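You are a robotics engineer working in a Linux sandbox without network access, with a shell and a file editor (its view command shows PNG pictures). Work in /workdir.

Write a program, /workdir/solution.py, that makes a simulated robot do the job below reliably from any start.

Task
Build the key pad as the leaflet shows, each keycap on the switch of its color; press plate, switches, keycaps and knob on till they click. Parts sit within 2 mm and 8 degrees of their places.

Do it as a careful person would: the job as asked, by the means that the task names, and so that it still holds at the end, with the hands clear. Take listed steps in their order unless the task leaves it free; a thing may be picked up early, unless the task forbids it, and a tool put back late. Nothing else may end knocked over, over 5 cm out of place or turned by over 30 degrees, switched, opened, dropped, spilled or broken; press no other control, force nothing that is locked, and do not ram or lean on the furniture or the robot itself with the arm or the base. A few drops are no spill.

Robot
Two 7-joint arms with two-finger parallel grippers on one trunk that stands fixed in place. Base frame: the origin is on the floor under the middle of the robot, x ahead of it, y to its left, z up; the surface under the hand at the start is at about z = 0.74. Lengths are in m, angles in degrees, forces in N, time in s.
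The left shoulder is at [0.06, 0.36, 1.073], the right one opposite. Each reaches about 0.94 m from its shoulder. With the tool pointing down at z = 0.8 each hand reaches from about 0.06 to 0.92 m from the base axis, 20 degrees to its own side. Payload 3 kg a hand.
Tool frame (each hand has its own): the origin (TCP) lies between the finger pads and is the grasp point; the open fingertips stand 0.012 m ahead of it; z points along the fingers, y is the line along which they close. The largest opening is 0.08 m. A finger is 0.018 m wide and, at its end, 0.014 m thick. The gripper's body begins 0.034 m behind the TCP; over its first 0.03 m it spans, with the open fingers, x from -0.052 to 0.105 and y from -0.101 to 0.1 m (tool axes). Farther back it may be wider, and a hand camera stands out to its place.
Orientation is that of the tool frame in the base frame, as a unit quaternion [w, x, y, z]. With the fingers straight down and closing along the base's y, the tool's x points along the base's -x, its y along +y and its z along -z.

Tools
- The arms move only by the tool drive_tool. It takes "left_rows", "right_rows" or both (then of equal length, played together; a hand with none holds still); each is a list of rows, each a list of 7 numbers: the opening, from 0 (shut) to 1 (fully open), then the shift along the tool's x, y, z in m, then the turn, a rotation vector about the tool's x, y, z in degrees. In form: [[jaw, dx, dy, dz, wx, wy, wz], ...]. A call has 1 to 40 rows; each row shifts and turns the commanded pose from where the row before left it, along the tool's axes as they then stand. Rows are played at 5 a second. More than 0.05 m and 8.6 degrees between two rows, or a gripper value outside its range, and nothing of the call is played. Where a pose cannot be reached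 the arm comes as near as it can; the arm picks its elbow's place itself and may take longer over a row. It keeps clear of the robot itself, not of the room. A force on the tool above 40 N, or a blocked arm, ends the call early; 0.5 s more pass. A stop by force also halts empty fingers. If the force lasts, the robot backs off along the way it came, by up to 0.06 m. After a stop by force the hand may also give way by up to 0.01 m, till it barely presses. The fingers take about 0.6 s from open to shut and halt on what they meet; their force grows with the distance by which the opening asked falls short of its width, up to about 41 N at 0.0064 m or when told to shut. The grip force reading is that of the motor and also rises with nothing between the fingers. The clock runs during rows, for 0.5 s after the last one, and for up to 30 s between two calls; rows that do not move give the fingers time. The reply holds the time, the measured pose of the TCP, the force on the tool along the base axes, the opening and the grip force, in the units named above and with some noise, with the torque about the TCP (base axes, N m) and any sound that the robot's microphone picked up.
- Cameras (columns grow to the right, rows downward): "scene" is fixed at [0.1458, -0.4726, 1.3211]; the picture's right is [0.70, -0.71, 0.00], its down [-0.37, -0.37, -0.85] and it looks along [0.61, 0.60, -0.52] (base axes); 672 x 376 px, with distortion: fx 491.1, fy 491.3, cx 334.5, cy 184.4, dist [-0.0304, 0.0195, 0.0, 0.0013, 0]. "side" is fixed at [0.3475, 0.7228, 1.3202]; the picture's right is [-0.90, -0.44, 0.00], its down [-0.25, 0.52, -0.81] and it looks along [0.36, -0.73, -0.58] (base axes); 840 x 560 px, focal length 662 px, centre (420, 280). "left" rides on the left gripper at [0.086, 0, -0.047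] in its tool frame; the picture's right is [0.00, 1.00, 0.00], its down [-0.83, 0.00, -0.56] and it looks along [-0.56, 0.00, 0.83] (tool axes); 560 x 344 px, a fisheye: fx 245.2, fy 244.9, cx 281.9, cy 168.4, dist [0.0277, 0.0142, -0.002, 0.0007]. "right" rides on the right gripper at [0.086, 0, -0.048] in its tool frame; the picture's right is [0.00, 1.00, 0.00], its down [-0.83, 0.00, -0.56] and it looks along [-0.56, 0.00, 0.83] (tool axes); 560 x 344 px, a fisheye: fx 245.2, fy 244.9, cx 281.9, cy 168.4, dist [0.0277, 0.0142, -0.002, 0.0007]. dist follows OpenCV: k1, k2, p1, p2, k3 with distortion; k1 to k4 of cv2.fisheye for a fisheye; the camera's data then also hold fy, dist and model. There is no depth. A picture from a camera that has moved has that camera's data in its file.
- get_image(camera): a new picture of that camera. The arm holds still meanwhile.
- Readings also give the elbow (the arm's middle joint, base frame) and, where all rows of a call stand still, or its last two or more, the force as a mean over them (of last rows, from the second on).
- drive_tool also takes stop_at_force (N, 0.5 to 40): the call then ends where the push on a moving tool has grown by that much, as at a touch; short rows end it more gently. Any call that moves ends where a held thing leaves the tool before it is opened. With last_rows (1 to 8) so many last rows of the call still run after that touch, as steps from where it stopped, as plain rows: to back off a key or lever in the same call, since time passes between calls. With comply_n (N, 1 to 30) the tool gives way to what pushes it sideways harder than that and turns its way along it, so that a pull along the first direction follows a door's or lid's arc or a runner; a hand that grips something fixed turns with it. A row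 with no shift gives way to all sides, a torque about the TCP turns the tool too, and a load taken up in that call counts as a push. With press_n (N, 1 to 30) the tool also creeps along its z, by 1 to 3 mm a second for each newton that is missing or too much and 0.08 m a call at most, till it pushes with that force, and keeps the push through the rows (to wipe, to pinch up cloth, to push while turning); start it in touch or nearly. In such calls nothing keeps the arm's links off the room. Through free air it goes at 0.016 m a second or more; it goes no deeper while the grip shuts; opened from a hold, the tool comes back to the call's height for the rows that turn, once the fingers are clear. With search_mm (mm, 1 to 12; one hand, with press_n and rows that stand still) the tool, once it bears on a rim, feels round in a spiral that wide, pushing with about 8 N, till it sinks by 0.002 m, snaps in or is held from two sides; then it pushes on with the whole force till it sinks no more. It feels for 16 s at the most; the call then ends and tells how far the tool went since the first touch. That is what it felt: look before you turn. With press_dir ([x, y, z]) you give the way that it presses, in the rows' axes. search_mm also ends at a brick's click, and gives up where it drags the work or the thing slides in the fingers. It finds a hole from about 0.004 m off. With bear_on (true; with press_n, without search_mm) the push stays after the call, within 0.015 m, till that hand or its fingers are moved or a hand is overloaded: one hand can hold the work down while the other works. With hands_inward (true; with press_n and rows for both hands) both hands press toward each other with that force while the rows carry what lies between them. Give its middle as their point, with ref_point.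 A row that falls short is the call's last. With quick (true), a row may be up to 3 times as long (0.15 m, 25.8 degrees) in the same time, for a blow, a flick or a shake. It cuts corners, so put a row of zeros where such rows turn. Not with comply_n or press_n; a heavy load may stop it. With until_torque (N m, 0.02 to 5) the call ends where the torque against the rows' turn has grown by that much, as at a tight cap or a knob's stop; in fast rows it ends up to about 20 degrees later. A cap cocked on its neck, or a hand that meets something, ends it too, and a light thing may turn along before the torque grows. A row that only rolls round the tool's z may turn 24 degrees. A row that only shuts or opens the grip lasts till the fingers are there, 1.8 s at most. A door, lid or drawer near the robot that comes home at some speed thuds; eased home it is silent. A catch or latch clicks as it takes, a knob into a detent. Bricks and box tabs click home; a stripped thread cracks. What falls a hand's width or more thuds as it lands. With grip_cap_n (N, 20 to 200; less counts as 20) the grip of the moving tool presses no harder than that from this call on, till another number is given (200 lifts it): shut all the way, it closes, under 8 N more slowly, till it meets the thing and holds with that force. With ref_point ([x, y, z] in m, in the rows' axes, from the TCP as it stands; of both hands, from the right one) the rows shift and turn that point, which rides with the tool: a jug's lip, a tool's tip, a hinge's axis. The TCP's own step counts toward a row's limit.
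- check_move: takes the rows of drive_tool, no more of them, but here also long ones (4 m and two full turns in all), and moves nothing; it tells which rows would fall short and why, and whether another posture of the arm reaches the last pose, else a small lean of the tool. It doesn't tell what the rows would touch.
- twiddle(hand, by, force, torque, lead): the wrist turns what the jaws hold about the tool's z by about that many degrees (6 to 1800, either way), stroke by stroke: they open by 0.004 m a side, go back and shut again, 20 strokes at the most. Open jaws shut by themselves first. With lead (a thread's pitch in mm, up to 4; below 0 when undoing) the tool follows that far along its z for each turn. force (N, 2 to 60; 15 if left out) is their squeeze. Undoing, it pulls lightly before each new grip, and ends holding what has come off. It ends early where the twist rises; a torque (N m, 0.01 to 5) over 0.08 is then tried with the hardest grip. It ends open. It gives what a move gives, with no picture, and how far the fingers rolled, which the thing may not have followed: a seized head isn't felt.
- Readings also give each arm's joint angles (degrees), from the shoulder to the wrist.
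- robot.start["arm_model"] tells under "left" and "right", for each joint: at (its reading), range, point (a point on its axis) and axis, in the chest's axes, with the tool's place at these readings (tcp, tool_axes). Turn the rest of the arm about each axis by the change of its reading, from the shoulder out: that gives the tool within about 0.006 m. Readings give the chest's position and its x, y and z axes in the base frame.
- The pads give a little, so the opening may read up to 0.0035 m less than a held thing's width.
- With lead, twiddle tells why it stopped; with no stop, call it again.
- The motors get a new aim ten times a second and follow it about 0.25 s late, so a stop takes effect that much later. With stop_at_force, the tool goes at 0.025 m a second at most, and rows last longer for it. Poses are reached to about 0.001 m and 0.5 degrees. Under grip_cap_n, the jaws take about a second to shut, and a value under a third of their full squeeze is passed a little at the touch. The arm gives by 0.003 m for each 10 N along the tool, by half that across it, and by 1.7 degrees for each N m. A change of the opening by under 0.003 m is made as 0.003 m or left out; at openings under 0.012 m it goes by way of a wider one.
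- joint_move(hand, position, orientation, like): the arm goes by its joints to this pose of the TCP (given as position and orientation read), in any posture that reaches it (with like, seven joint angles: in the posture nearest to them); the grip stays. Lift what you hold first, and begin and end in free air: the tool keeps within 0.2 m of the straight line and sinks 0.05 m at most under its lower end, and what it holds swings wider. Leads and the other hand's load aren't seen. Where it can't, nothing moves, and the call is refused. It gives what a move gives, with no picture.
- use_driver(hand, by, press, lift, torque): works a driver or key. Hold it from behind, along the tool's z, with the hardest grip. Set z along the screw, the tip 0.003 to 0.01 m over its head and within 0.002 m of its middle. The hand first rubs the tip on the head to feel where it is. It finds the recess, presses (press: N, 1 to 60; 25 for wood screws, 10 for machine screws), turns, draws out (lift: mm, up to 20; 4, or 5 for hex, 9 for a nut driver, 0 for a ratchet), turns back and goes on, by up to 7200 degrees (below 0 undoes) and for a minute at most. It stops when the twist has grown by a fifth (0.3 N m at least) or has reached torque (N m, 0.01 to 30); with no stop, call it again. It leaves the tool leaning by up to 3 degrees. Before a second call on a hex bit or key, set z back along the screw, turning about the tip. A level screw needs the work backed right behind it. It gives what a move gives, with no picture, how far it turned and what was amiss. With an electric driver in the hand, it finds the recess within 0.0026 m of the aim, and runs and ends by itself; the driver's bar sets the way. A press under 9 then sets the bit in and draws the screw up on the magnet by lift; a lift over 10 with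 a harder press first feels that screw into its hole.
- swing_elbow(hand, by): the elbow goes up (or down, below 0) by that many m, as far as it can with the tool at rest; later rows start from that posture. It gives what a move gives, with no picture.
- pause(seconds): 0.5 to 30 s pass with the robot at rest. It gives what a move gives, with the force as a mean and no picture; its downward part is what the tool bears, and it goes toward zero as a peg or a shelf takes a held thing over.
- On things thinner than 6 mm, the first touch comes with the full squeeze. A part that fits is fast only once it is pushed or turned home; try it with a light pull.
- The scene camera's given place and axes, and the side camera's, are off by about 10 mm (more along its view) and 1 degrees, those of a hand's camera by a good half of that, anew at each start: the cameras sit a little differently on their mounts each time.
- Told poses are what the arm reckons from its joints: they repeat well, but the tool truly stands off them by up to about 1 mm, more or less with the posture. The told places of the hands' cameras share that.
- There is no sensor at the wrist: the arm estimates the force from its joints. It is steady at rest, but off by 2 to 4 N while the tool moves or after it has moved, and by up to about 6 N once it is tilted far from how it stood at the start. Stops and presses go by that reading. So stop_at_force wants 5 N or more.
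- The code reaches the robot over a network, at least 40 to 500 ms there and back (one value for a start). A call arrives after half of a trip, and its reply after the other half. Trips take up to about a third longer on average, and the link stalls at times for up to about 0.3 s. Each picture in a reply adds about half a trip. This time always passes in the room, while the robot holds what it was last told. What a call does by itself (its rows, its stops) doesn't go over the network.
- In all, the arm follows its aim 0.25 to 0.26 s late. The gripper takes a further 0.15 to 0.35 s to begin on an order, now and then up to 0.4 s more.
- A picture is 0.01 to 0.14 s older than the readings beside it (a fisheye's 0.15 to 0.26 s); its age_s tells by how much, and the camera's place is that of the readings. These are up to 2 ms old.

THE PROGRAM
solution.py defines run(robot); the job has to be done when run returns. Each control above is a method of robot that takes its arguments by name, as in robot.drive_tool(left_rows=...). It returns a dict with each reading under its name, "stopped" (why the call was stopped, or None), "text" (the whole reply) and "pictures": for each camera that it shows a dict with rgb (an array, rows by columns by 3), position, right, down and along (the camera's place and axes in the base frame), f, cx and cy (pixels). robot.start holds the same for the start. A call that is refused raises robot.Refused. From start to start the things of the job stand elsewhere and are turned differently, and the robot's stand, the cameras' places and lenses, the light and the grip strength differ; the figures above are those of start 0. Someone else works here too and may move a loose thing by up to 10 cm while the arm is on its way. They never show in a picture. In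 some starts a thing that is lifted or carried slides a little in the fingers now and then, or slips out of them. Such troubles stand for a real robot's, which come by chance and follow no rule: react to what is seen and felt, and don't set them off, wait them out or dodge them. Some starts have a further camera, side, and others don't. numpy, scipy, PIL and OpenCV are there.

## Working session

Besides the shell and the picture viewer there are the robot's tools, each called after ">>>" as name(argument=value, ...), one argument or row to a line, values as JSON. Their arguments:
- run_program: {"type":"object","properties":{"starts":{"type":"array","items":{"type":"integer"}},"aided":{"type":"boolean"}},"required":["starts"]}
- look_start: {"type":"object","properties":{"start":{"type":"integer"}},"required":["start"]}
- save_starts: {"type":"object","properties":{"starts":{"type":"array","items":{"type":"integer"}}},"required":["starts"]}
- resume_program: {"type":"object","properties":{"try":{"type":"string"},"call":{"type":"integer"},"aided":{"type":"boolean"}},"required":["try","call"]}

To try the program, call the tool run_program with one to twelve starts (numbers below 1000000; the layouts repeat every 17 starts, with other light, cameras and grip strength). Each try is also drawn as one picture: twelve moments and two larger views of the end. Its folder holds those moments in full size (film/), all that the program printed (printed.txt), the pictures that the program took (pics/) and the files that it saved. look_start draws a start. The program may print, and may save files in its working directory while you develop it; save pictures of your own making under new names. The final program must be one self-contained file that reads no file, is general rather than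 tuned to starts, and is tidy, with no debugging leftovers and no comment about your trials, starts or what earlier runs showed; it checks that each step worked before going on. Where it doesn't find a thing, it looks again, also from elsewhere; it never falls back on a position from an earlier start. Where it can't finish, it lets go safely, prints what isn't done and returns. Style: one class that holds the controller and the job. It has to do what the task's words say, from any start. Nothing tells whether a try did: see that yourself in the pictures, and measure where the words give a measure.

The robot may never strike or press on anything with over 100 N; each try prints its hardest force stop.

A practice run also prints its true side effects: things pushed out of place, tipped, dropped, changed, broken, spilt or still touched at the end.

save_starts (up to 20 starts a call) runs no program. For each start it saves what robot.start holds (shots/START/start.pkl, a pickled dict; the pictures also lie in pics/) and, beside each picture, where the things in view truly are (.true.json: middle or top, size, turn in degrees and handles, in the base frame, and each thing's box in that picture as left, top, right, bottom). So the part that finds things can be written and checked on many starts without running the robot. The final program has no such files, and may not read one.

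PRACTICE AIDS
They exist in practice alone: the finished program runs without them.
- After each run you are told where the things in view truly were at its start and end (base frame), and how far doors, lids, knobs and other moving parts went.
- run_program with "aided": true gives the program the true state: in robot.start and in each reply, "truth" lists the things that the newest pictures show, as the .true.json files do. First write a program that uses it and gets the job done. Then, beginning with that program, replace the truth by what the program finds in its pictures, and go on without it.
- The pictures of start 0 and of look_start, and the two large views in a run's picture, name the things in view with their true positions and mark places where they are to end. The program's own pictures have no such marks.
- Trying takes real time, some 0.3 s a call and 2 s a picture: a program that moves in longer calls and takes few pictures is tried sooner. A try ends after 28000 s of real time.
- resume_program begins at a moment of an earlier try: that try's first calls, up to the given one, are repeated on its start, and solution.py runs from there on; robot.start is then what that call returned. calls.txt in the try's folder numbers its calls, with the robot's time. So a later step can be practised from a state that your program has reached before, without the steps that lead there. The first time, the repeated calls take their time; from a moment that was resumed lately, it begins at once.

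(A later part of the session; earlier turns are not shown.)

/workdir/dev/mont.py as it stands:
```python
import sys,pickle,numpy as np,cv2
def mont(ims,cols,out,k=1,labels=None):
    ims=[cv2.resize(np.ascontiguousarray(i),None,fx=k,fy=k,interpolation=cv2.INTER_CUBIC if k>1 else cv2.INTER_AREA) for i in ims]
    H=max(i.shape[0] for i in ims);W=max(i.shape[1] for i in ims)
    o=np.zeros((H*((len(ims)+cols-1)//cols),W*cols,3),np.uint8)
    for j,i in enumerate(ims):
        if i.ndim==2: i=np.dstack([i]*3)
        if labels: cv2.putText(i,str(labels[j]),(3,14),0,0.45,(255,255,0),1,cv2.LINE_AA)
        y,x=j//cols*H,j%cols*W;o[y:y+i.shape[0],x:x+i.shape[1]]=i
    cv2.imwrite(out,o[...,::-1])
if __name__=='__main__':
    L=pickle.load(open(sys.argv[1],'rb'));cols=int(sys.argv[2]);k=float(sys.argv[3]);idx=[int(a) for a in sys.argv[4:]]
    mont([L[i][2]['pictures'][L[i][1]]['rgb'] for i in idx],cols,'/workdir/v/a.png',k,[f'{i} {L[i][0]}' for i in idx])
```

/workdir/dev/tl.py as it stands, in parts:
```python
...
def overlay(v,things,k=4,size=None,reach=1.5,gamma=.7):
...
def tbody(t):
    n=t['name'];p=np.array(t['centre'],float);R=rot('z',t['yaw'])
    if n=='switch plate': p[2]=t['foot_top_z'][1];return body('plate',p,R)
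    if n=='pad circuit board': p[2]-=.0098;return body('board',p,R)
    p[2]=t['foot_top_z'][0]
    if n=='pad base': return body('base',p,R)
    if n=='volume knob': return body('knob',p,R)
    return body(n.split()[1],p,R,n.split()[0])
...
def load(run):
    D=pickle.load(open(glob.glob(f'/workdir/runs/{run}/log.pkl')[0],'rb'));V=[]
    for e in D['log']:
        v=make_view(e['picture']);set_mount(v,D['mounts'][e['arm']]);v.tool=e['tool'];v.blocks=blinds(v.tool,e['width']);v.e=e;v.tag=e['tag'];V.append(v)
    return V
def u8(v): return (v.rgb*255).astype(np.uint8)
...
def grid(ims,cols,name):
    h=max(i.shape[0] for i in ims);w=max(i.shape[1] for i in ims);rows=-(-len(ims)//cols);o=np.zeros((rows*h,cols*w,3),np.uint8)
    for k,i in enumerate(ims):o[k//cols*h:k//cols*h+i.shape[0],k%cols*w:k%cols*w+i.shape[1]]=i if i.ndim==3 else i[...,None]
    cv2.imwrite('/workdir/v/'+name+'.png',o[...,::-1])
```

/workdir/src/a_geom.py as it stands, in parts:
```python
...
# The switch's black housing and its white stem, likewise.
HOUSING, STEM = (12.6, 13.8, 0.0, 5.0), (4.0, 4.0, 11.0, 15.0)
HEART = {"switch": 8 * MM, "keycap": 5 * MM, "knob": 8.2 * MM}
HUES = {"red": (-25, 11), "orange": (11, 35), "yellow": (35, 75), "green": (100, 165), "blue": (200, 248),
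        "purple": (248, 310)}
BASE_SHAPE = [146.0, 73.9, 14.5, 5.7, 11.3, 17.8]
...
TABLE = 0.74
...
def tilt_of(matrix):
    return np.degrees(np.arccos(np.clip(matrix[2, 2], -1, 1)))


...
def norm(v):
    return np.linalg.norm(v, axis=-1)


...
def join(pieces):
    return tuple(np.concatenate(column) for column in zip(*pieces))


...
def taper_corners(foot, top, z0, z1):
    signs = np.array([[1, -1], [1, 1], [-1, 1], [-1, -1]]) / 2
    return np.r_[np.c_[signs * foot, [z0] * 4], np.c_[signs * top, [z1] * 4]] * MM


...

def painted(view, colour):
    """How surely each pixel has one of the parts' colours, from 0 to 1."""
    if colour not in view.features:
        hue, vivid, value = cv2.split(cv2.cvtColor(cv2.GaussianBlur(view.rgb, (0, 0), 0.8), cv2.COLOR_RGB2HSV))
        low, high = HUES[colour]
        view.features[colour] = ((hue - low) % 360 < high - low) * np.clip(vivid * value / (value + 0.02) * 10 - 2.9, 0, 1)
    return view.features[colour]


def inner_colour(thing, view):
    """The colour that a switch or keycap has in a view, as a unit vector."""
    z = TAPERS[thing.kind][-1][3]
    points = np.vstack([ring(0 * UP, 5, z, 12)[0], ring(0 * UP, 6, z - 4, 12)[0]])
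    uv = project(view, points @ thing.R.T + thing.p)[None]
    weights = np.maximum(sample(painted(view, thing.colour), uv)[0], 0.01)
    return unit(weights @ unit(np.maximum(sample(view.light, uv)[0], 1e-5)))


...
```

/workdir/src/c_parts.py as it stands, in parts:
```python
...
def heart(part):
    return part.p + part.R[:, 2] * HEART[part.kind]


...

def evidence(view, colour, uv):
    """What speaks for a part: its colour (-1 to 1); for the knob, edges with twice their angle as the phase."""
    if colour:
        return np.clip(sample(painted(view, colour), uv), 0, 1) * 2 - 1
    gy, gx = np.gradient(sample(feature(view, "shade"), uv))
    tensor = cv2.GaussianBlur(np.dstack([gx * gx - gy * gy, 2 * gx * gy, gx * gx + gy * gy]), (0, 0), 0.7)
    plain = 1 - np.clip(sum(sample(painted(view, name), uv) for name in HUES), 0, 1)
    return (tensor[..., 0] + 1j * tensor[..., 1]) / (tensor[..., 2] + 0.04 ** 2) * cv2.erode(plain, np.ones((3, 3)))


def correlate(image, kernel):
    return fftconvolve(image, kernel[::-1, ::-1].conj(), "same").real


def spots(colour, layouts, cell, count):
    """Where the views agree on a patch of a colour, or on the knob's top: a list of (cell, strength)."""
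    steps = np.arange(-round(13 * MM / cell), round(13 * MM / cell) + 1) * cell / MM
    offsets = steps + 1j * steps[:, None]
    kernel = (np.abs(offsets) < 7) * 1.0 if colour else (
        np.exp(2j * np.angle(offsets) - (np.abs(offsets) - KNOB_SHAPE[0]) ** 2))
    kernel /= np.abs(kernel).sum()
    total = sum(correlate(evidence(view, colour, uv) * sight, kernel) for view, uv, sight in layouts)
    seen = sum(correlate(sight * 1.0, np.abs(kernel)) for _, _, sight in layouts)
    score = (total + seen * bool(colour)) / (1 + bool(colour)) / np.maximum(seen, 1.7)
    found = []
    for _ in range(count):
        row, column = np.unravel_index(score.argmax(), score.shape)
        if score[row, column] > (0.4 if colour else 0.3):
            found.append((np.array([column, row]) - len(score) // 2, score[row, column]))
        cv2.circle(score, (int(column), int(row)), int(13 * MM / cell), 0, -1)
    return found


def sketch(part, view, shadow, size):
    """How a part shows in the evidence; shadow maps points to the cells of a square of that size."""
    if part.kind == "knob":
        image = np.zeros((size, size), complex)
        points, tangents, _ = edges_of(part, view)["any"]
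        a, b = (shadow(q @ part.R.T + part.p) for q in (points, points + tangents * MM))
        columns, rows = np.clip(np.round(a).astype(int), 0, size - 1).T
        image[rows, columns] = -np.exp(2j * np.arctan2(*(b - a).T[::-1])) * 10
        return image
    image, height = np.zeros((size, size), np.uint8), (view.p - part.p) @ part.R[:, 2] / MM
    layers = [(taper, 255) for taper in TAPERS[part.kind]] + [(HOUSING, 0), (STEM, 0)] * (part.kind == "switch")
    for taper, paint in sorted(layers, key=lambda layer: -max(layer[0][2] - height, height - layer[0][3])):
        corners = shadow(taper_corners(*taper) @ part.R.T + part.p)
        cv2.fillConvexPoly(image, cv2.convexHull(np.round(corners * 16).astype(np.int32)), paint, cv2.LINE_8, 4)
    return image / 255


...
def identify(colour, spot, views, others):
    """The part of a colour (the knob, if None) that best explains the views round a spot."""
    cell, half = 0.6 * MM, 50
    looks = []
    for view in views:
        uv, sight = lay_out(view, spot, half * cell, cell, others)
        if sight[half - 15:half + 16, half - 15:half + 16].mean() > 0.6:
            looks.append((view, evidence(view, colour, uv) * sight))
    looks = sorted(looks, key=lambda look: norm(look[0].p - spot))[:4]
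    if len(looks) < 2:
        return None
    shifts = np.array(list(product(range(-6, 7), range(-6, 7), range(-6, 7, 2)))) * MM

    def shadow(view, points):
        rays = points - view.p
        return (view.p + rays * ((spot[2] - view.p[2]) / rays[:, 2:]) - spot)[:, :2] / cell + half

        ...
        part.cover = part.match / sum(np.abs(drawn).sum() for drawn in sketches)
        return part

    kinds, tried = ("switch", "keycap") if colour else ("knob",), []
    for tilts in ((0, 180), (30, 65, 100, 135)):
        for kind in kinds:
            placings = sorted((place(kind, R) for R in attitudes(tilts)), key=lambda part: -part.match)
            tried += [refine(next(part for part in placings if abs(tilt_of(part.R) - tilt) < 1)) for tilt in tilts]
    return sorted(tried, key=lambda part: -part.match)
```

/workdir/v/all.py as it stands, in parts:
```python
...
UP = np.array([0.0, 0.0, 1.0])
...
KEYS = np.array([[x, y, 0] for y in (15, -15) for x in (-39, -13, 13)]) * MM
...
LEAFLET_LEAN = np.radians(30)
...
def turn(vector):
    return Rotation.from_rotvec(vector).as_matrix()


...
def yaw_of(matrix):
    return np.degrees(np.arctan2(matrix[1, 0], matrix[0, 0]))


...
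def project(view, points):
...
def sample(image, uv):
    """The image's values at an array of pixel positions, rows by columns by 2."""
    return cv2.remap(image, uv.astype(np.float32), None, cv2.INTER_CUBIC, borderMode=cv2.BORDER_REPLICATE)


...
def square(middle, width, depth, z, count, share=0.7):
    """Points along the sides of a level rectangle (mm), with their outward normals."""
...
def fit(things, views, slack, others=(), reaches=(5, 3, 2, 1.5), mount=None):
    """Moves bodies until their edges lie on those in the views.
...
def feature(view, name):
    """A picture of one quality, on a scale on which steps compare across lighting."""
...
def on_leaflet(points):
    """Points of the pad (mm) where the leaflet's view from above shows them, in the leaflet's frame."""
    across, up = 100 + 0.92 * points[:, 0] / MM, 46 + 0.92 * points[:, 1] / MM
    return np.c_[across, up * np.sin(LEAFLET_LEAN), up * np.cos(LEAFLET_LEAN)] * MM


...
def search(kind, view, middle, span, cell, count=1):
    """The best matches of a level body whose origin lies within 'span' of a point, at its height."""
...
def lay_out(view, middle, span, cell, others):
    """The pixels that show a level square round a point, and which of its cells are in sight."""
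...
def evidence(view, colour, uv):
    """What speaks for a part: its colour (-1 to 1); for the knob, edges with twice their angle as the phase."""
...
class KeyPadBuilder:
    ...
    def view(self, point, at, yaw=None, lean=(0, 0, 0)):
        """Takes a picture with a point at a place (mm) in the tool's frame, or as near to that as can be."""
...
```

View /workdir/v/mask.png

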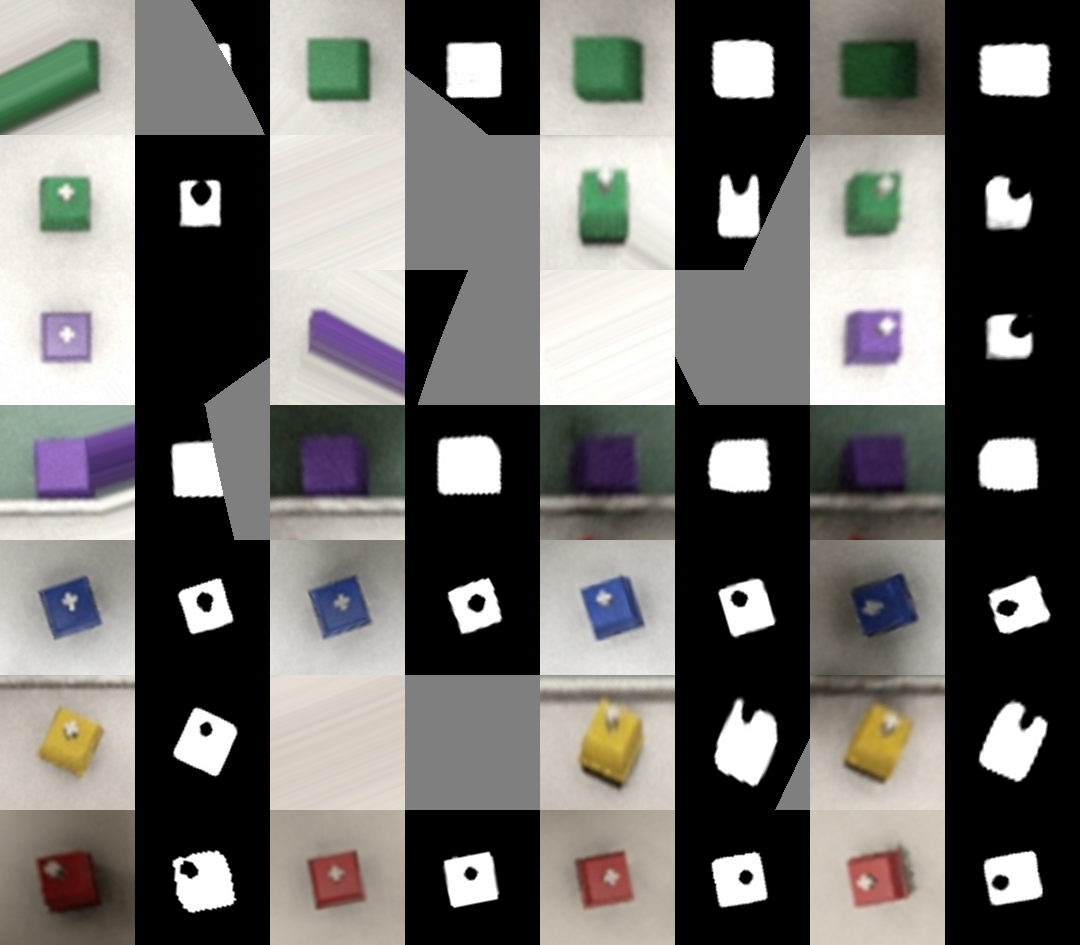

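```bash
cd /workdir && python3 - <<'E'
s=open('src/a_geom.py').read()
s=s.replace('''HUES = {"red": (-25, 11), "orange": (11, 35), "yellow": (35, 75), "green": (100, 165), "blue": (200, 248),
        "purple": (248, 310)}''','''# The colours: lowest hue, highest hue, least saturation.
HUES = {"red": (-25, 11, 0.24), "orange": (11, 35, 0.33), "yellow": (35, 75, 0.33), "green": (100, 165, 0.31),
        "blue": (200, 248, 0.2), "purple": (248, 315, 0.16)}''')
s=s.replace('''(0, 0), 0.8), cv2.COLOR_RGB2HSV))
        low, high = HUES[colour]
        view.features[colour] = ((hue - low) % 360 < high - low) * np.clip(vivid * value / (value + 0.02) * 10 - 2.9, 0, 1)''','''(0, 0), 0.7), cv2.COLOR_RGB2HSV))
        low, high, least = HUES[colour]
        vivid = (vivid - 0.012 / (value + 1e-3) - least) * 12 + 0.75
        view.features[colour] = ((hue - low) % 360 < high - low) * np.clip(vivid, 0, 1)''')
s=s.replace('(4.0, 4.0, 11.0, 15.0)','(4.4, 4.4, 11.0, 15.0)')
open('src/a_geom.py','w').write(s)
s=open('src/c_parts.py').read()
s=s.replace('''        corners = shadow(taper_corners(*taper) @ part.R.T + part.p)''','''        corners = shadow(taper_corners(*taper - np.array([0.6, 0.6, 0, 0])) @ part.R.T + part.p)''')
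s=s.replace('''    return sorted(tried, key=lambda part: -part.match)''','''    best = max(part.match for part in tried)
    return sorted(tried, key=lambda part: -part.match / max(best, 1) - 0.5 * part.score - 0.06 * (tilt_of(part.R) < 20))''')
open('src/c_parts.py','w').write(s)
E
cat > dev/t_parts2.py <<'E'
from tl import *
for s in sys.argv[1:]:
    V=load(f'021_start{s}')[19:];T=V[-1].e['truth']
    for tag in dict.fromkeys(v.tag for v in V):
        H=[v for v in V if v.tag==tag];t=tbody(T[tag]);t0=time.time()
        oth=[tbody(q) for n,q in T.items() if n!=tag]
        R=identify(t.colour,heart(t)+[.002,-.001,.001],H,oth)
        print(s,'%-14s t%d |'%(tag,T[tag]['tilt']),R and ' '.join('%s%d m%d c%.2f s%.2f;'%(r.kind[0],tilt_of(r.R),r.match,r.cover,r.score) for r in R[:4]),R and (R[0].p-t.p)*1e3)
    print(time.time()-t0)
E
cd dev && python3 t_parts2.py 1 4 7 10 15 16
```

```text
1 knob           t0 | k5 m547 c0.79 s0.75; k175 m546 c0.79 s0.79; k56 m472 c0.68 s0.59; k132 m440 c0.64 s0.61; [-0.483 -0.048  0.343]
1 red keycap     t0 | k2 m2194 c0.97 s0.92; k11 m2144 c0.96 s0.69; k168 m2128 c0.96 s0.75; k129 m1996 c0.88 s0.73; [ 0.207  0.049 -0.082]
1 orange keycap  t0 | k4 m2110 c0.92 s0.65; k176 m2089 c0.94 s0.75; k160 m2046 c0.92 s0.69; k26 m2019 c0.89 s0.69; [-0.305  0.587  0.436]
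1 purple keycap  t0 | k1 m1932 c0.80 s0.79; k26 m1820 c0.73 s0.73; k48 m1850 c0.73 s0.64; k138 m1880 c0.76 s0.57; [ 0.501 -0.483 -0.833]
1 purple switch  t0 | s4 m1179 c0.90 s0.67; s5 m1142 c0.88 s0.66; k60 m789 c0.50 s0.53; k33 m806 c0.41 s0.46; [-0.675  1.071  0.239]
0.5861783027648926
4 knob           t0 | k0 m512 c0.74 s0.90; k178 m482 c0.72 s0.85; k70 m421 c0.62 s0.69; k132 m450 c0.66 s0.53; [-1.488 -0.402  0.282]
4 red switch     t0 | s0 m1264 c0.95 s0.73; s18 m1169 c0.83 s0.68; k37 m1039 c0.60 s0.63; s51 m1047 c0.72 s0.52; [-1.402  0.109  0.847]
4 yellow keycap  t0 | k1 m2154 c0.94 s0.99; k174 m2086 c0.94 s0.78; k35 m2033 c0.90 s0.58; k139 m2019 c0.88 s0.58; [-1.419 -1.148  0.042]
4 green keycap   t0 | k1 m1772 c0.79 s0.93; k174 m1759 c0.81 s0.75; k20 m1720 c0.78 s0.63; k136 m1636 c0.72 s0.57; [-1.341 -0.726 -0.289]
4 blue keycap    t0 | k1 m2211 c0.93 s1.00; k169 m2164 c0.92 s0.81; k28 m2063 c0.86 s0.76; k61 m1969 c0.82 s0.70; [-1.243 -0.962 -0.133]
0.5970277786254883
7 knob           t0 | k2 m586 c0.85 s0.77; k177 m574 c0.83 s0.80; k25 m524 c0.72 s0.55; k57 m475 c0.69 s0.67; [ 0.783 -0.372 -0.309]
7 yellow switch  t0 | s14 m1030 c0.89 s0.73; s2 m971 c0.81 s0.81; s61 m783 c0.66 s0.46; k42 m771 c0.45 s0.48; [ 1.627 -0.858 -0.662]
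7 blue switch    t0 | s4 m1129 c0.94 s0.69; s8 m1114 c0.92 s0.66; s49 m843 c0.65 s0.47; k25 m750 c0.39 s0.48; [ 0.81  -1.028 -0.607]
7 green keycap   t0 | k1 m1710 c0.79 s0.94; k174 m1705 c0.81 s0.71; k152 m1674 c0.79 s0.48; k114 m1556 c0.69 s0.50; [ 0.921 -0.494 -0.282]
7 green switch   t0 | s0 m799 c0.64 s0.79; s1 m806 c0.65 s0.72; s89 m486 c0.49 s0.60; s66 m413 c0.59 s0.57; [ 1.165 -0.488 -0.348]
0.552382230758667
10 knob           t0 | k1 m551 c0.82 s0.86; k177 m558 c0.82 s0.81; k17 m494 c0.80 s0.57; k69 m442 c0.66 s0.61; [ 1.132 -0.867  0.434]
10 blue switch    t1 | s3 m1002 c0.78 s0.67; s18 m910 c0.73 s0.75; s60 m649 c0.71 s0.42; k60 m611 c0.38 s0.39; [ 0.978 -0.998  0.356]
10 red keycap     t0 | k1 m2126 c0.97 s0.99; k0 m2114 c0.97 s0.98; k174 m2067 c0.95 s0.85; k161 m2042 c0.94 s0.71; [ 1.128 -1.165  0.184]
10 orange switch  t0 | s1 m1224 c0.97 s0.88; s28 m1061 c0.81 s0.66; s52 m979 c0.78 s0.49; s99 m813 c0.86 s0.64; [ 1.149 -0.863  0.334]
10 green switch   t0 | s3 m515 c0.42 s0.80; s4 m497 c0.40 s0.74; s133 m372 c0.70 s0.33; s102 m361 c0.45 s0.33; [ 0.752 -0.73   0.525]
0.5561821460723877
15 knob           t0 | k7 m360 c0.52 s0.67; k170 m342 c0.50 s0.75; k29 m356 c0.50 s0.56; k136 m306 c0.44 s0.54; [-1.245 -1.685 -0.747]
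15 blue keycap    t0 | k2 m2008 c0.94 s1.00; k168 m1948 c0.94 s0.75; k23 m1936 c0.91 s0.74; k144 m1882 c0.89 s0.57; [-0.295 -0.252 -1.512]
15 yellow switch  t1 | s12 m1018 c0.83 s0.88; s5 m1055 c0.86 s0.78; s48 m873 c0.72 s0.54; s99 m662 c0.76 s0.65; [-0.256 -0.193 -1.246]
15 green switch   t0 | s132 m162 c0.32 s0.39; s158 m121 c0.43 s0.67; s30 m121 c0.11 s0.48; s94 m99 c0.10 s0.61; [-1.108 -7.213  6.3  ]
15 orange keycap  t0 | k1 m1909 c0.90 s1.00; k3 m1900 c0.90 s0.98; k167 m1862 c0.89 s0.82; k156 m1831 c0.87 s0.68; [-0.477 -0.52  -1.139]
0.5561511516571045
16 knob           t0 | k1 m614 c0.90 s0.82; k177 m603 c0.89 s0.84; k21 m516 c0.82 s0.66; k134 m492 c0.70 s0.67; [-0.595  0.386  0.5  ]
16 blue keycap    t0 | k3 m1866 c0.83 s0.94; k5 m1861 c0.83 s0.93; k178 m1851 c0.84 s0.74; k160 m1814 c0.82 s0.70; [-0.157  0.707  1.079]
16 orange switch  t0 | s5 m1217 c0.98 s0.70; s29 m1091 c0.83 s0.62; s51 m1041 c0.81 s0.51; k173 m919 c0.45 s0.55; [0.43  0.597 0.426]
16 green switch   t0 | s1 m717 c0.56 s0.78; s6 m727 c0.58 s0.73; s99 m447 c0.48 s0.47; s131 m397 c0.68 s0.44; [-0.28   0.465  0.532]
16 orange keycap  t0 | k2 m2108 c0.97 s0.92; k3 m2111 c0.97 s0.89; k167 m2094 c0.97 s0.78; k136 m2066 c0.93 s0.65; [-0.861  0.508 -0.377]
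0.5882446765899658
```

```bash
cd /workdir/dev && cat > t_mask.py <<'E'
from tl import *
ims=[]
for s,n in ((15,'green switch'),(10,'green switch'),(16,'green switch'),(1,'orange keycap'),(1,'purple keycap'),(7,'yellow switch')):
    V=[v for v in load(f'021_start{s}') if v.tag==n];T=V[-1].e['truth'];t=tbody(T[n]);p=heart(t);c=n.split()[0]
    fit([t],V,(2,2,2,.01,.01,3))
    for v in V:
        uv,sight=lay_out(v,p,.02,.0003,[]);im=(np.clip(sample(v.rgb,uv),0,1)*255).astype(np.uint8)
        ims+=[im,((evidence(v,c,uv)*sight+1)*127).astype(np.uint8),overlay(v,t,2.4,56)]
        print(s,n,im[67,50],im[50,67],im[80,67],im[10,10])
grid(ims,6,'mask')
E
python3 t_mask.py
```

```text
15 green switch [145 183 156] [139 169 145] [133 177 149] [55 65 60]
15 green switch [23 57 29] [78 84 73] [30 59 35] [68 84 73]
10 green switch [ 70 127  82] [218 212 202] [ 76 134  86] [194 184 175]
10 green switch [218 213 203] [ 74 127  83] [ 86 144  97] [121 110 101]
16 green switch [ 59 113  69] [ 67 114  72] [ 66 117  73] [179 170 156]
16 green switch [106  99  86] [31 67 34] [48 98 57] [91 83 71]
1 orange keycap [222 136  78] [222 138  77] [219 132  77] [205 200 194]
1 orange keycap [170  84  37] [143  68  31] [166  84  34] [186 179 173]
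1 purple keycap [43 26 61] [54 32 76] [67 45 89] [37 44 36]
1 purple keycap [33 21 45] [46 27 68] [42 26 62] [55 68 57]
7 yellow switch [237 210  89] [240 215 102] [239 212  96] [132 155 142]
7 yellow switch [210 196 129] [231 204  96] [224 200  86] [63 77 66]
```

View /workdir/v/mask.png

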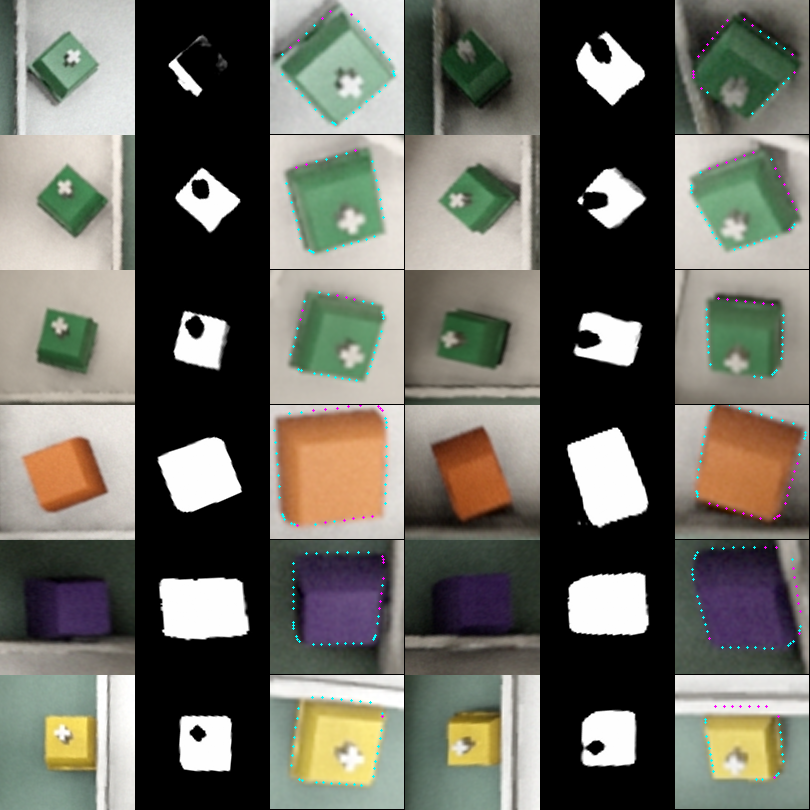

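```bash
cd /workdir && python3 - <<'E'
s=open('src/a_geom.py').read()
i=s.index('def painted');j=s.index('def inner_colour')
s=s[:i]+'''def painted(view, colour):
    """The saturation of those pixels that have the hue of a colour."""
    if colour not in view.features:
        hue, vivid, value = cv2.split(cv2.cvtColor(cv2.GaussianBlur(view.rgb, (0, 0), 0.7), cv2.COLOR_RGB2HSV))
        low, high, _ = HUES[colour]
        view.features[colour] = ((hue - low) % 360 < high - low) * np.maximum(vivid - 0.012 / (value + 1e-3), 0)
    return view.features[colour]


'''+s[j:]
s=s.replace('weights = np.maximum(sample(painted(view, thing.colour), uv)[0], 0.01)','weights = np.maximum(sample(painted(view, thing.colour), uv)[0], 0.01) ** 2')
s=s.replace('''{"red": (-25, 11, 0.24), "orange": (11, 35, 0.33), "yellow": (35, 75, 0.33), "green": (100, 165, 0.31),
        "blue": (200, 248, 0.2), "purple": (248, 315, 0.16)}''','''{"red": (-25, 11, 0.22), "orange": (11, 35, 0.31), "yellow": (35, 75, 0.31), "green": (100, 165, 0.28),
        "blue": (200, 248, 0.18), "purple": (248, 315, 0.14)}''')
open('src/a_geom.py','w').write(s)
s=open('src/c_parts.py').read()
i=s.index('def evidence');j=s.index('def correlate')
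s=s[:i]+'''def evidence(view, colour, uv, close=False):
    """What speaks for a part: its colour (-1 to 1); for the knob, edges with twice their angle as the phase.

    In a close look the colour is judged by how the middle stands out from its surroundings.
    """
    if colour:
        vivid, least, weight = sample(painted(view, colour), uv), HUES[colour][2], 1
        if close:
            rim = norm(np.dstack(np.indices(vivid.shape)) / len(vivid) - 0.5)
            inside, outside = np.percentile(vivid[rim < 0.13], 65), np.percentile(vivid[abs(rim - 0.3) < 0.05], 65)
            least, weight = min(least + 0.03, (inside + outside) / 2), np.clip((inside - outside) / 0.15, 0, 1)
        return np.clip((vivid - least) * 24, -1, 1) * weight
    gy, gx = np.gradient(sample(feature(view, "shade"), uv))
    tensor = cv2.GaussianBlur(np.dstack([gx * gx - gy * gy, 2 * gx * gy, gx * gx + gy * gy]), (0, 0), 0.7)
    plain = np.clip(-np.max([evidence(view, name, uv) for name in HUES], 0), 0, 1)
    return (tensor[..., 0] + 1j * tensor[..., 1]) / (tensor[..., 2] + 0.04 ** 2) * cv2.erode(plain, np.ones((3, 3)))


'''+s[j:]
s=s.replace('evidence(view, colour, uv) * sight))','evidence(view, colour, uv, True) * sight))').replace('(0.4 if colour else 0.3)','0.3')
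open('src/c_parts.py','w').write(s)
s=open('dev/t_parts2.py').read()
s=s.replace("if n!=tag]","if n!=tag]+[tray]").replace("    for tag in","    A=load(f'021_start{s}')[13:19];tray=A[-1].e['things'][A[0].e['arm']+' tray'];tray=search('tray',A[0],[*tray.p[:2],TABLE],(.03,.03),.002)[0];fit([tray],A,(8,8,8,1,1,4),reaches=(16,12,8,5,3,2))\n    for tag in").replace('R[:4]','R[:3]')
open('dev/t_parts2.py','w').write(s)
E
cd dev && python3 t_parts2.py 1 4 7 10 15 16 | grep -v knob
```

```text
1 red keycap     t0 | k2 m2173 c0.96 s0.92; k8 m2121 c0.94 s0.80; k170 m2115 c0.96 s0.73; [ 0.206  0.045 -0.08 ]
1 orange keycap  t0 | k4 m2081 c0.90 s0.65; k177 m2071 c0.93 s0.73; k158 m2006 c0.90 s0.68; [-0.297  0.583  0.467]
1 purple keycap  t0 | k1 m1896 c0.79 s0.84; k175 m1833 c0.73 s0.66; k47 m1810 c0.71 s0.68; [ 0.476 -0.511 -0.8  ]
1 purple switch  t0 | s5 m1133 c0.86 s0.63; s5 m1100 c0.85 s0.66; k32 m742 c0.39 s0.49; [-0.746  1.139  0.225]
0.5703787803649902
4 red switch     t0 | s0 m1245 c0.93 s0.76; s3 m1236 c0.95 s0.74; k37 m975 c0.57 s0.58; [-1.379  0.088  0.882]
4 yellow keycap  t0 | k1 m2162 c0.95 s0.99; k175 m2083 c0.94 s0.75; k136 m2007 c0.88 s0.67; [-1.417 -1.148  0.045]
4 green keycap   t0 | k1 m1898 c0.84 s0.93; k177 m1849 c0.83 s0.61; k30 m1722 c0.78 s0.67; [-1.342 -0.732 -0.294]
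4 blue keycap    t0 | k1 m2173 c0.91 s1.00; k173 m2080 c0.88 s0.71; k23 m2049 c0.86 s0.70; [-1.243 -0.963 -0.133]
0.6032485961914062
7 yellow switch  t0 | s3 m970 c0.81 s0.89; s14 m1040 c0.89 s0.75; k41 m781 c0.45 s0.51; [ 0.066 -0.399 -0.625]
7 blue switch    t0 | s4 m1118 c0.93 s0.69; s8 m1100 c0.91 s0.66; s49 m818 c0.63 s0.47; [ 0.816 -1.022 -0.606]
7 green keycap   t0 | k1 m1762 c0.81 s0.94; k176 m1666 c0.80 s0.69; k144 m1702 c0.79 s0.54; [ 0.921 -0.493 -0.284]
7 green switch   t0 | s4 m995 c0.79 s0.75; s7 m946 c0.78 s0.69; s51 m661 c0.51 s0.59; [ 0.668 -0.175 -0.132]
0.5773143768310547
10 blue switch    t1 | s3 m944 c0.73 s0.67; s18 m856 c0.69 s0.75; s66 m579 c0.64 s0.55; [ 0.978 -0.972  0.374]
10 red keycap     t0 | k1 m2096 c0.95 s0.99; k174 m2040 c0.93 s0.90; k18 m2009 c0.93 s0.62; [ 1.128 -1.165  0.184]
10 orange switch  t0 | s1 m1216 c0.96 s0.90; s27 m1025 c0.77 s0.66; s52 m945 c0.75 s0.49; [ 1.096 -0.943  0.346]
10 green switch   t0 | s3 m905 c0.73 s0.80; s6 m876 c0.72 s0.74; k145 m522 c0.29 s0.62; [ 0.737 -0.734  0.549]
0.6071867942810059
15 blue keycap    t0 | k2 m1992 c0.94 s1.00; k15 m1920 c0.91 s0.83; k176 m1859 c0.91 s0.89; [-0.295 -0.252 -1.512]
15 yellow switch  t1 | s6 m1136 c0.92 s0.79; s4 m1148 c0.95 s0.70; k9 m840 c0.44 s0.61; [-0.058 -0.913 -0.955]
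15 green switch   t0 | s3 m1063 c0.87 s0.68; s31 m862 c0.81 s0.48; s54 m698 c0.60 s0.62; [-0.513 -1.193 -1.039]
15 orange keycap  t0 | k1 m1899 c0.90 s1.00; k3 m1888 c0.89 s0.98; k166 m1840 c0.89 s0.73; [-0.479 -0.516 -1.145]
0.5796470642089844
16 blue keycap    t0 | k3 m1826 c0.82 s0.94; k6 m1829 c0.82 s0.90; k177 m1833 c0.83 s0.79; [-0.16   0.705  1.072]
16 orange switch  t0 | s5 m1205 c0.98 s0.73; s29 m1057 c0.80 s0.62; s49 m1024 c0.79 s0.45; [0.322 0.504 0.413]
16 green switch   t0 | s1 m956 c0.75 s0.80; s6 m950 c0.76 s0.74; s50 m653 c0.50 s0.41; [-0.274  0.467  0.533]
16 orange keycap  t0 | k3 m2098 c0.97 s0.89; k7 m2115 c0.96 s0.66; k169 m2069 c0.95 s0.70; [-0.878  0.447 -0.376]
0.6256248950958252
```

```bash
cd /workdir/dev
cat x8h.py x14.py x16.py; sed -n 1,60p x_base.py; cat ../runs/019_start3/printed.txt | head -40
```

```text
def run(robot):
    x=X(robot,'left',[-4.899e-3,-1.869e-3,5.58e-3,*np.radians([-0.304,0.303,-0.637])])
    try: go(x)
    finally: x.save()
def plate(x,tag=''):
    b=tbody(x.truth['switch plate']);V=[x.view(b.p,.07,-87,.03,tag)]
    fit([b],V,(3,3,1,.1,.1,3));x.show(b,tag);return b
def over(x,name,yaw):
    b=tbody(x.truth[name]);x.go(x.tool().p*[1,1,0]+UP*.85,jaw=.5);x.view(b.p,.07,yaw,.02,name)
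    b=tbody(x.truth[name]);yaw=yaw+wrap(yaw_of(b.R)-yaw,90)
    V=[x.view(b.p,.05,yaw,.04,name),x.view(b.p,.04,yaw,.0,name)]
    fit([b],V,(3,3,.01,.1,.1,5));x.show(b)
    b.R=rot('z',yaw+wrap(yaw_of(b.R)-yaw,90));return b
def pick(x,name,ztip,yaw,jaw=0,**kw):
    for _ in range(3):
        b=over(x,name,yaw);g=body('tool',b.p+UP*(TIP+ztip*MM),b.R@TOOL_DOWN)
        x.go(jaw=.36,still=2);x.fine(g,(15,4,0));x.go(jaw=jaw,still=5,**kw);x.say('grip',g);v=x.look('grip');held=rel(b,v.tool);held.p[1]=0
        if not x.by((0,0,60),step=.015,tag='lift')['stopped'] and x.width()>.008: break
    else: raise SystemError
    v=x.look('lift');x.show(held,'held');print(x.truth[name],v.tool.p);return held
def insert(x,held,slot,z,hover,depth):
    p=plate(x);goal=tool_for(held,p.p*[1,1,0]+p.R@slot+UP*z,rot('z',yaw_of(p.R)))
    x.go(goal.p+UP*.03,goal.R);x.fine(goal,(hover+7,hover+3,hover));return goal
def release(x,goal,name):
    x.look('pushed');x.go(jaw=(x.width()+.005)/.08,still=3);x.say('open',goal);x.look('open');x.by((0,0,30),step=.01);x.look('after');print(x.truth[name])
def go(x):
    x.jaw=0;x.look();name,slot='orange keycap',4
    held=body('keycap',[0,0,.0158],np.diag([-1,1,-1.]));x.by((0,0,20))
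    T=[(0,6.8,0,0),(0,6.8,1,0),(0,6.8,0,-1),(0,6.8,0,1),(0,7.8,1,1),(0,6.8,-1.6,0),(8,3.8,0,0),(8,3.8,1,0),(8,3.8,0,-1),(8,3.8,0,1),(8,3.8,-1,1),(10,2.5,0,0),(10,2.5,0,-1),(10,2.5,0,1),(0,6.8,0,0)]
    for k,(th,h,dx,dy) in enumerate(T):
        p=plate(x);R=rot('z',yaw_of(p.R));seat=p.p*[1,1,0]+R@KEYS[slot]+UP*.7716
        goal=tool_for(held,seat+R@[dx*MM,dy*MM,h*MM],R@rot('x',th))
        x.go(goal.p+UP*.02,goal.R,still=3);x.fine(goal,(8,4,0));x.go(still=2);t=x.tool();c=moved(held,t.p,t.R);print('TRIAL',th,h,dx,dy,'cap at',(c.p-seat)@R*1e3,x.force())
        x.go(jaw=.0200/.08,still=4);x.say('open',goal);x.by((0,0,20),step=.005);x.look('dropped');c=x.truth[name];print('   RESULT',c['foot_top_z'],c['tilt'],c['yaw'],(np.array(c['centre'])-seat)[:2]*1e3)
        if c['foot_top_z'][0]<.77: return
        if k==len(T)-1: break
        b=body('keycap',seat+UP*MM,R@rot('z',90));
        if c['foot_top_z'][0]>.774: b.p=np.r_[c['centre'][:2],c['foot_top_z'][0]]
        g=body('tool',b.p+UP*(TIP+3.5*MM),b.R@TOOL_DOWN);x.go(g.p+UP*.02,g.R,jaw=.3,still=3);x.fine(g,(8,4,0));x.go(jaw=0,still=4);held=rel(b,x.tool());held.p[1]=0;held.R=np.diag([-1,1,-1.])
        x.by((0,0,25),step=.005);x.say('regrip')
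    g=body('tool',seat+UP*(TIP+9.9*MM),R@TOOL_DOWN);x.go(g.p+UP*.01,g.R,jaw=0,still=4);x.fine(g,(5,2));x.push(g);x.by((0,0,30));x.look();print(x.truth[name])
def go(x):
    x.look();name='volume knob'
    x.go([.62,.3,.9],down(-87))
    y=X(x.r,'right');y.last=x.last;y.truth=x.truth;b=tbody(x.truth[name]) if name in x.truth else body('knob',[.733,-.162,.744],np.eye(3))
    y.go(b.p+UP*.1,down(0),jaw=.5,still=3);g=body('tool',b.p+UP*(TIP+.005),down(0));y.fine(g,(20,0));y.go(jaw=0,still=4);y.say('knob',g);y.by((0,0,30),step=.01)
    y.go([.60,.05,g.p[2]+.03],step=.015);y.go([.60,.05,g.p[2]-.003],step=.005);y.go(jaw=.5,still=4);y.by((0,0,80));y.go([.45,-.45,1.0]);x.last=y.last
    x.view([.6,.05,.75],.1,-87)
    held=pick(x,name,6,-90);held.R=np.diag([-1,1,-1.]);goal=insert(x,held,SHAFT,.770,15,0)
    for d in ((0,0),(1,0),(-1,0),(0,1),(0,-1),(2,0),(0,2)):
        x.by((*d,0));x.say(f'{d}',goal);x.by((0,0,-8),step=.002,still=2);x.say('   down',goal);x.by((0,0,8));x.by((-d[0],-d[1],0))
    x.by((0,0,30));goal=insert(x,held,SHAFT,.770,15,0)
    x.by((0,0,-8),step=.002,still=2);x.say('   down',goal)
    x.push(goal);release(x,goal,name)
    name,slot='orange keycap',4
    held=pick(x,name,3.6,-100);goal=insert(x,held,KEYS[slot],.7716,7,0)
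    x.go(jaw=.25,still=4);x.by((0,0,10),step=.005);x.go(jaw=0,still=4)
    g=body('tool',goal.p*[1,1,0]+UP*(.7716+TIP+9.9*MM),goal.R);x.fine(g,(5,2));x.push(g);x.by((0,0,30));x.look();print(x.truth[name])
    plate(x,'end')
import pickle
np.set_printoptions(suppress=True,linewidth=170,precision=2)
def tbody(t):
    n=t['name'];p=np.array(t['centre'],float);R=rot('z',t['yaw'])
    if n=='switch plate': p[2]=t['foot_top_z'][1];return body('plate',p,R)
    if n=='pad circuit board': p[2]-=.0098;return body('board',p,R)
    p[2]=t['foot_top_z'][0]
    if n=='pad base': return body('base',p,R)
    if n=='volume knob': return body('knob',p,R)
    return body(n.split()[1],p,R,n.split()[0])
def down(yaw): return rot('z',yaw)@TOOL_DOWN
class X:
    def __init__(s,robot,h,mount=None):
        s.r=robot;s.h=h;s.last=robot.start;s.log=[];s.truth={};s.note(robot.start)
        s.jaw=min(1,s.last[h+'_gripper_width']/.08) if s.last[h+'_gripper_force']<10 else 0
        s.mount=np.zeros(6) if mount is None else np.array(mount)
    def note(s,r):
        if s.h+'_position' in r: s.last=r
        for t in r.get('truth',[]) or []: s.truth[t['name']]=t
        return r
    def tool(s):
        q=s.last[s.h+'_orientation'];return body('tool',s.last[s.h+'_position'],Rotation.from_quat([q[1],q[2],q[3],q[0]]).as_matrix())
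    def width(s): return s.last[s.h+'_gripper_width']
    def say(s,tag,ref=None):
        r=s.last;h=s.h;t=s.tool()
        extra=[l for l in r['text'].split('\n') if not l.startswith(('left','right','chest','t:','truth','stops so'))]
        print(f"{tag:8s}",(t.p-(0 if ref is None else ref.p))*1e3,'F',r.get(h+'_mean force',r[h+'_ft_force']),'w',r[h+'_gripper_width'],r[h+'_gripper_force'],[e[:70] for e in extra] or '')
    def drive(s,rows,**kw):
        for i in range(0,len(rows),40):
            r=s.note(s.r.drive_tool(**{s.h+'_rows':[[s.jaw,*map(float,q)] for q in rows[i:i+40]]},**kw))
            if r['stopped']: break
        if r['stopped'] and 'limit' in r['stopped']: s.say('OVER');raise SystemError(r['stopped'])
        return r
    def go(s,p=None,R=None,jaw=None,step=.03,still=1,tag=None,**kw):
        t=s.tool();p0,R0=t.p,t.R
        d=np.zeros(3) if p is None else np.round(np.array(p,float)-p0,3)
        if jaw is not None: s.jaw=jaw
        w=np.zeros(3) if R is None else turn_of(R0.T@R);n=max(1,int(np.ceil(max(norm(d)/step,np.degrees(norm(w))/8))))
        r=s.drive([[*((R0@turn(w*i/n)).T@d/n),*(np.degrees(w)/n)] for i in range(n)]+[[0]*6]*still,**kw)
        if tag: s.say(tag)
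        return r
    def by(s,d,**kw): return s.go(s.tool().p+np.array(d)*MM,**kw)
    def force(s): return np.array(s.last.get(s.h+'_mean force',s.last[s.h+'_ft_force']))
    def fine(s,goal,heights):
        for z in heights:
            t=s.tool();s.go(goal.p+UP*z*MM,goal.R if norm(turn_of(t.R.T@goal.R))>.007 else None,step=.005)
        print('  miss',(s.tool().p-goal.p-UP*z*MM)*1e3,np.degrees(turn_of(s.tool().R@goal.R.T)))
    def push(s,ref,limit=34,gain=.25,dz=2):
        s.go(still=2);f0=s.force();tot=np.zeros(3);heard=False
        for k in range(24):
            f=s.force()-f0;d=np.r_[np.round(f[:2]*gain),-dz];tot+=d
            r=s.by(d,still=2);s.say('push',ref)
            if 'heard' in r['text']: heard=True;break
            if norm(s.force())>limit: break
        print('  total',tot);s.by(-tot,step=.004);s.say('eased',ref);return heard
    def look(s,tag=''):
        r=s.note(s.r.get_image(camera=s.h));s.log.append((tag,s.h,{**s.last,**r}))
        v=make_view(r['pictures'][s.h]);set_mount(v,s.mount);v.tool=s.tool();v.blocks=finger_boxes(v.tool,s.width());return v
    def view(s,c,hh,yaw,o=.03,tag='',tilt=np.eye(3)):
        s.go(np.array(c)+UP*hh+rot('z',yaw)@[o,0,0],down(yaw)@tilt,still=4);return s.look(tag)
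  miss [ 0.4 -0.6 -0.1] [0.   0.   0.11]
knob     [ 0.4 -0.7  0. ] F [1.3, -0.5, 1.35] w 0.0198 40.7 
    knob [601.36  49.22 740.  ] yaw 115.00 tilt 0.00 score 0.71
  miss [ 0.84 -0.12  0.2 ] [-0.23  0.28  0.06]
grip     [ 0.84 -0.12  0.3 ] F [-1.49, -0.69, -1.22] w 0.0196 40.9 
lift     [601.9  49.1 818.1] F [0.2, -1.1, -2.4] w 0.0196 41.0 
   held knob [ 0.49  0.   18.6 ] yaw -179.94 tilt 179.64 score 0.71
{'name': 'volume knob', 'centre': [0.601, 0.05, 0.808], 'size': [0.021, 0.021, 0.017], 'yaw': 115.0, 'tilt': 0, 'foot_top_z': [0.8, 0.817]} [0.6  0.05 0.82]
    plate [721.5  117.45 765.05] yaw -86.84 tilt 0.08 score 0.77
  miss [ 0.04 -0.53 -0.27] [-0.09  0.24 -0.24]
(0, 0)   [ 0.04 -0.43 14.83] F [-0.01, 0.17, -0.49] w 0.0196 40.5 
   down  [ 0.34 -0.63  9.03] F [-0.95, 1.07, 3.83] w 0.0196 40.8 
(1, 0)   [ 0.44 -0.73 14.73] F [-1.1, -0.4, -3.3] w 0.0196 41.0 
   down  [ 0.84 -0.73  9.23] F [-2.31, 0.12, 2.09] w 0.0196 40.6 
(-1, 0)  [-1.16 -0.63 14.93] F [0.0, -0.4, -2.4] w 0.0196 41.3 
   down  [-0.36 -0.53  9.03] F [-0.33, -0.35, 2.05] w 0.0196 40.6 
(0, 1)   [-0.26  0.37 14.43] F [-1.2, -1.4, -2.7] w 0.0196 41.4 
   down  [ 0.44 -0.13  9.23] F [-1.43, -1.65, 2.38] w 0.0196 40.7 
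(0, -1)  [-0.46 -1.33 15.03] F [-0.3, 1.2, -1.5] w 0.0196 40.7 
   down  [ 0.34 -1.53  9.33] F [-2.09, 1.17, 4.91] w 0.0196 41.4 
(2, 0)   [ 1.94 -0.83 14.43] F [-0.1, 0.3, -1.2] w 0.0196 40.8 
   down  [ 2.34 -0.73 10.33] F [-2.9, 2.35, 5.35] w 0.0196 41.0 
(0, 2)   [ 0.04  1.77 14.53] F [-2.0, -1.6, -1.6] w 0.0196 41.6 
   down  [0.34 0.87 9.73] F [-0.73, -1.18, 3.81] w 0.0196 41.4 
    plate [721.44 117.38 764.89] yaw -86.80 tilt 0.10 score 0.75
  miss [ 0.56  0.14 -0.68] [-0.    0.16 -0.28]
   down  [ 0.76 -0.46  9.02] F [-1.44, 0.88, 2.63] w 0.0196 40.6 
push     [ 0.86 -0.56  9.02] F [-3.34, 1.88, 6.54] w 0.0196 40.9 
push     [ 0.86 -0.66  9.02] F [-5.04, 2.73, 10.17] w 0.0196 41.1 
push     [ 0.86 -0.66  8.92] F [-4.03, 2.89, 13.01] w 0.0196 41.1 
push     [ 0.66 -0.86  8.72] F [-3.05, 2.54, 15.76] w 0.0196 41.0 
push     [ 0.66 -0.86  8.72] F [-3.9, 1.7, 19.13] w 0.0196 41.1 
push     [-0.74 -0.16 -1.18] F [1.82, 0.05, 6.53] w 0.0196 40.8 ['heard: snap']
  total [ -3.   0. -12.]
eased    [0.46 0.34 4.72] F [-2.2, 0.7, -7.8] w 0.0196 40.8 
open     [ 0.56 -0.56  4.12] F [-0.71, 0.64, -2.52] w 0.0246 0.0 
{'name': 'volume knob', 'centre': [0.724, 0.07, 0.778], 'size': [0.021, 0.021, 0.017], 'yaw': 92.0, 'tilt': 0, 'foot_top_z': [0.769, 0.786]}
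    keycap [ 677.82 -126.48  744.  ] yaw -28.74 tilt 0.01 score 0.95
  miss [0.28 0.18 0.  ] [-0.06  0.1  -0.24]
grip     [0.38 0.18 0.  ] F [0.57, -0.62, -0.63] w 0.0169 40.9 
```

```bash
cd /workdir/dev && python3 - <<'E'
from tl import *
ims=[]
for s in (1,4,10,15,16,7):
    V=load(f'021_start{s}');v=V[12];l=v.e['things']['leaflet'];m=search('leaflet',v,l.p,(.05,.05),.002)[0]
    im=u8(v).copy();print(s,l.p,yaw_of(l.R),m.p,yaw_of(m.R),m.score)
    for t,c in((l,(255,0,0)),(m,(0,255,255))):
        R=t.R@turn([-LEAFLET_LEAN,0,0]);P=square(0*UP,420,297,0,30,1)[0][:,[0,2,1]]+[0,0,.1485];P=np.vstack([P@R.T+t.p,on_leaflet(KEYS)@t.R.T+t.p])
        for u in project(v,P):cv2.circle(im,(int(u[0]),int(u[1])),1,c,-1)
    ims.append(im)
grid(ims,2,'leaf')
E
```

```text
1 [ 0.569 -0.114  0.74 ] 88.0 [ 0.575 -0.112  0.74 ] 92.0 0.9588231949733473
4 [ 0.485 -0.141  0.74 ] 88.0 [ 0.497 -0.149  0.74 ] 88.0 0.9744961098029868
10 [ 0.584 -0.054  0.74 ] 88.0 [ 0.566 -0.048  0.74 ] 88.0 0.974146255743303
15 [0.842 0.063 0.74 ] -91.99999999999999 [0.84  0.071 0.74 ] -91.99999999999999 0.9703856380621572
16 [ 0.491 -0.186  0.74 ] 92.0 [ 0.495 -0.164  0.74 ] 92.0 0.9605002825501864
7 [ 0.527 -0.192  0.74 ] 92.0 [ 0.547 -0.174  0.74 ] 88.0 0.9736353390231122
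```

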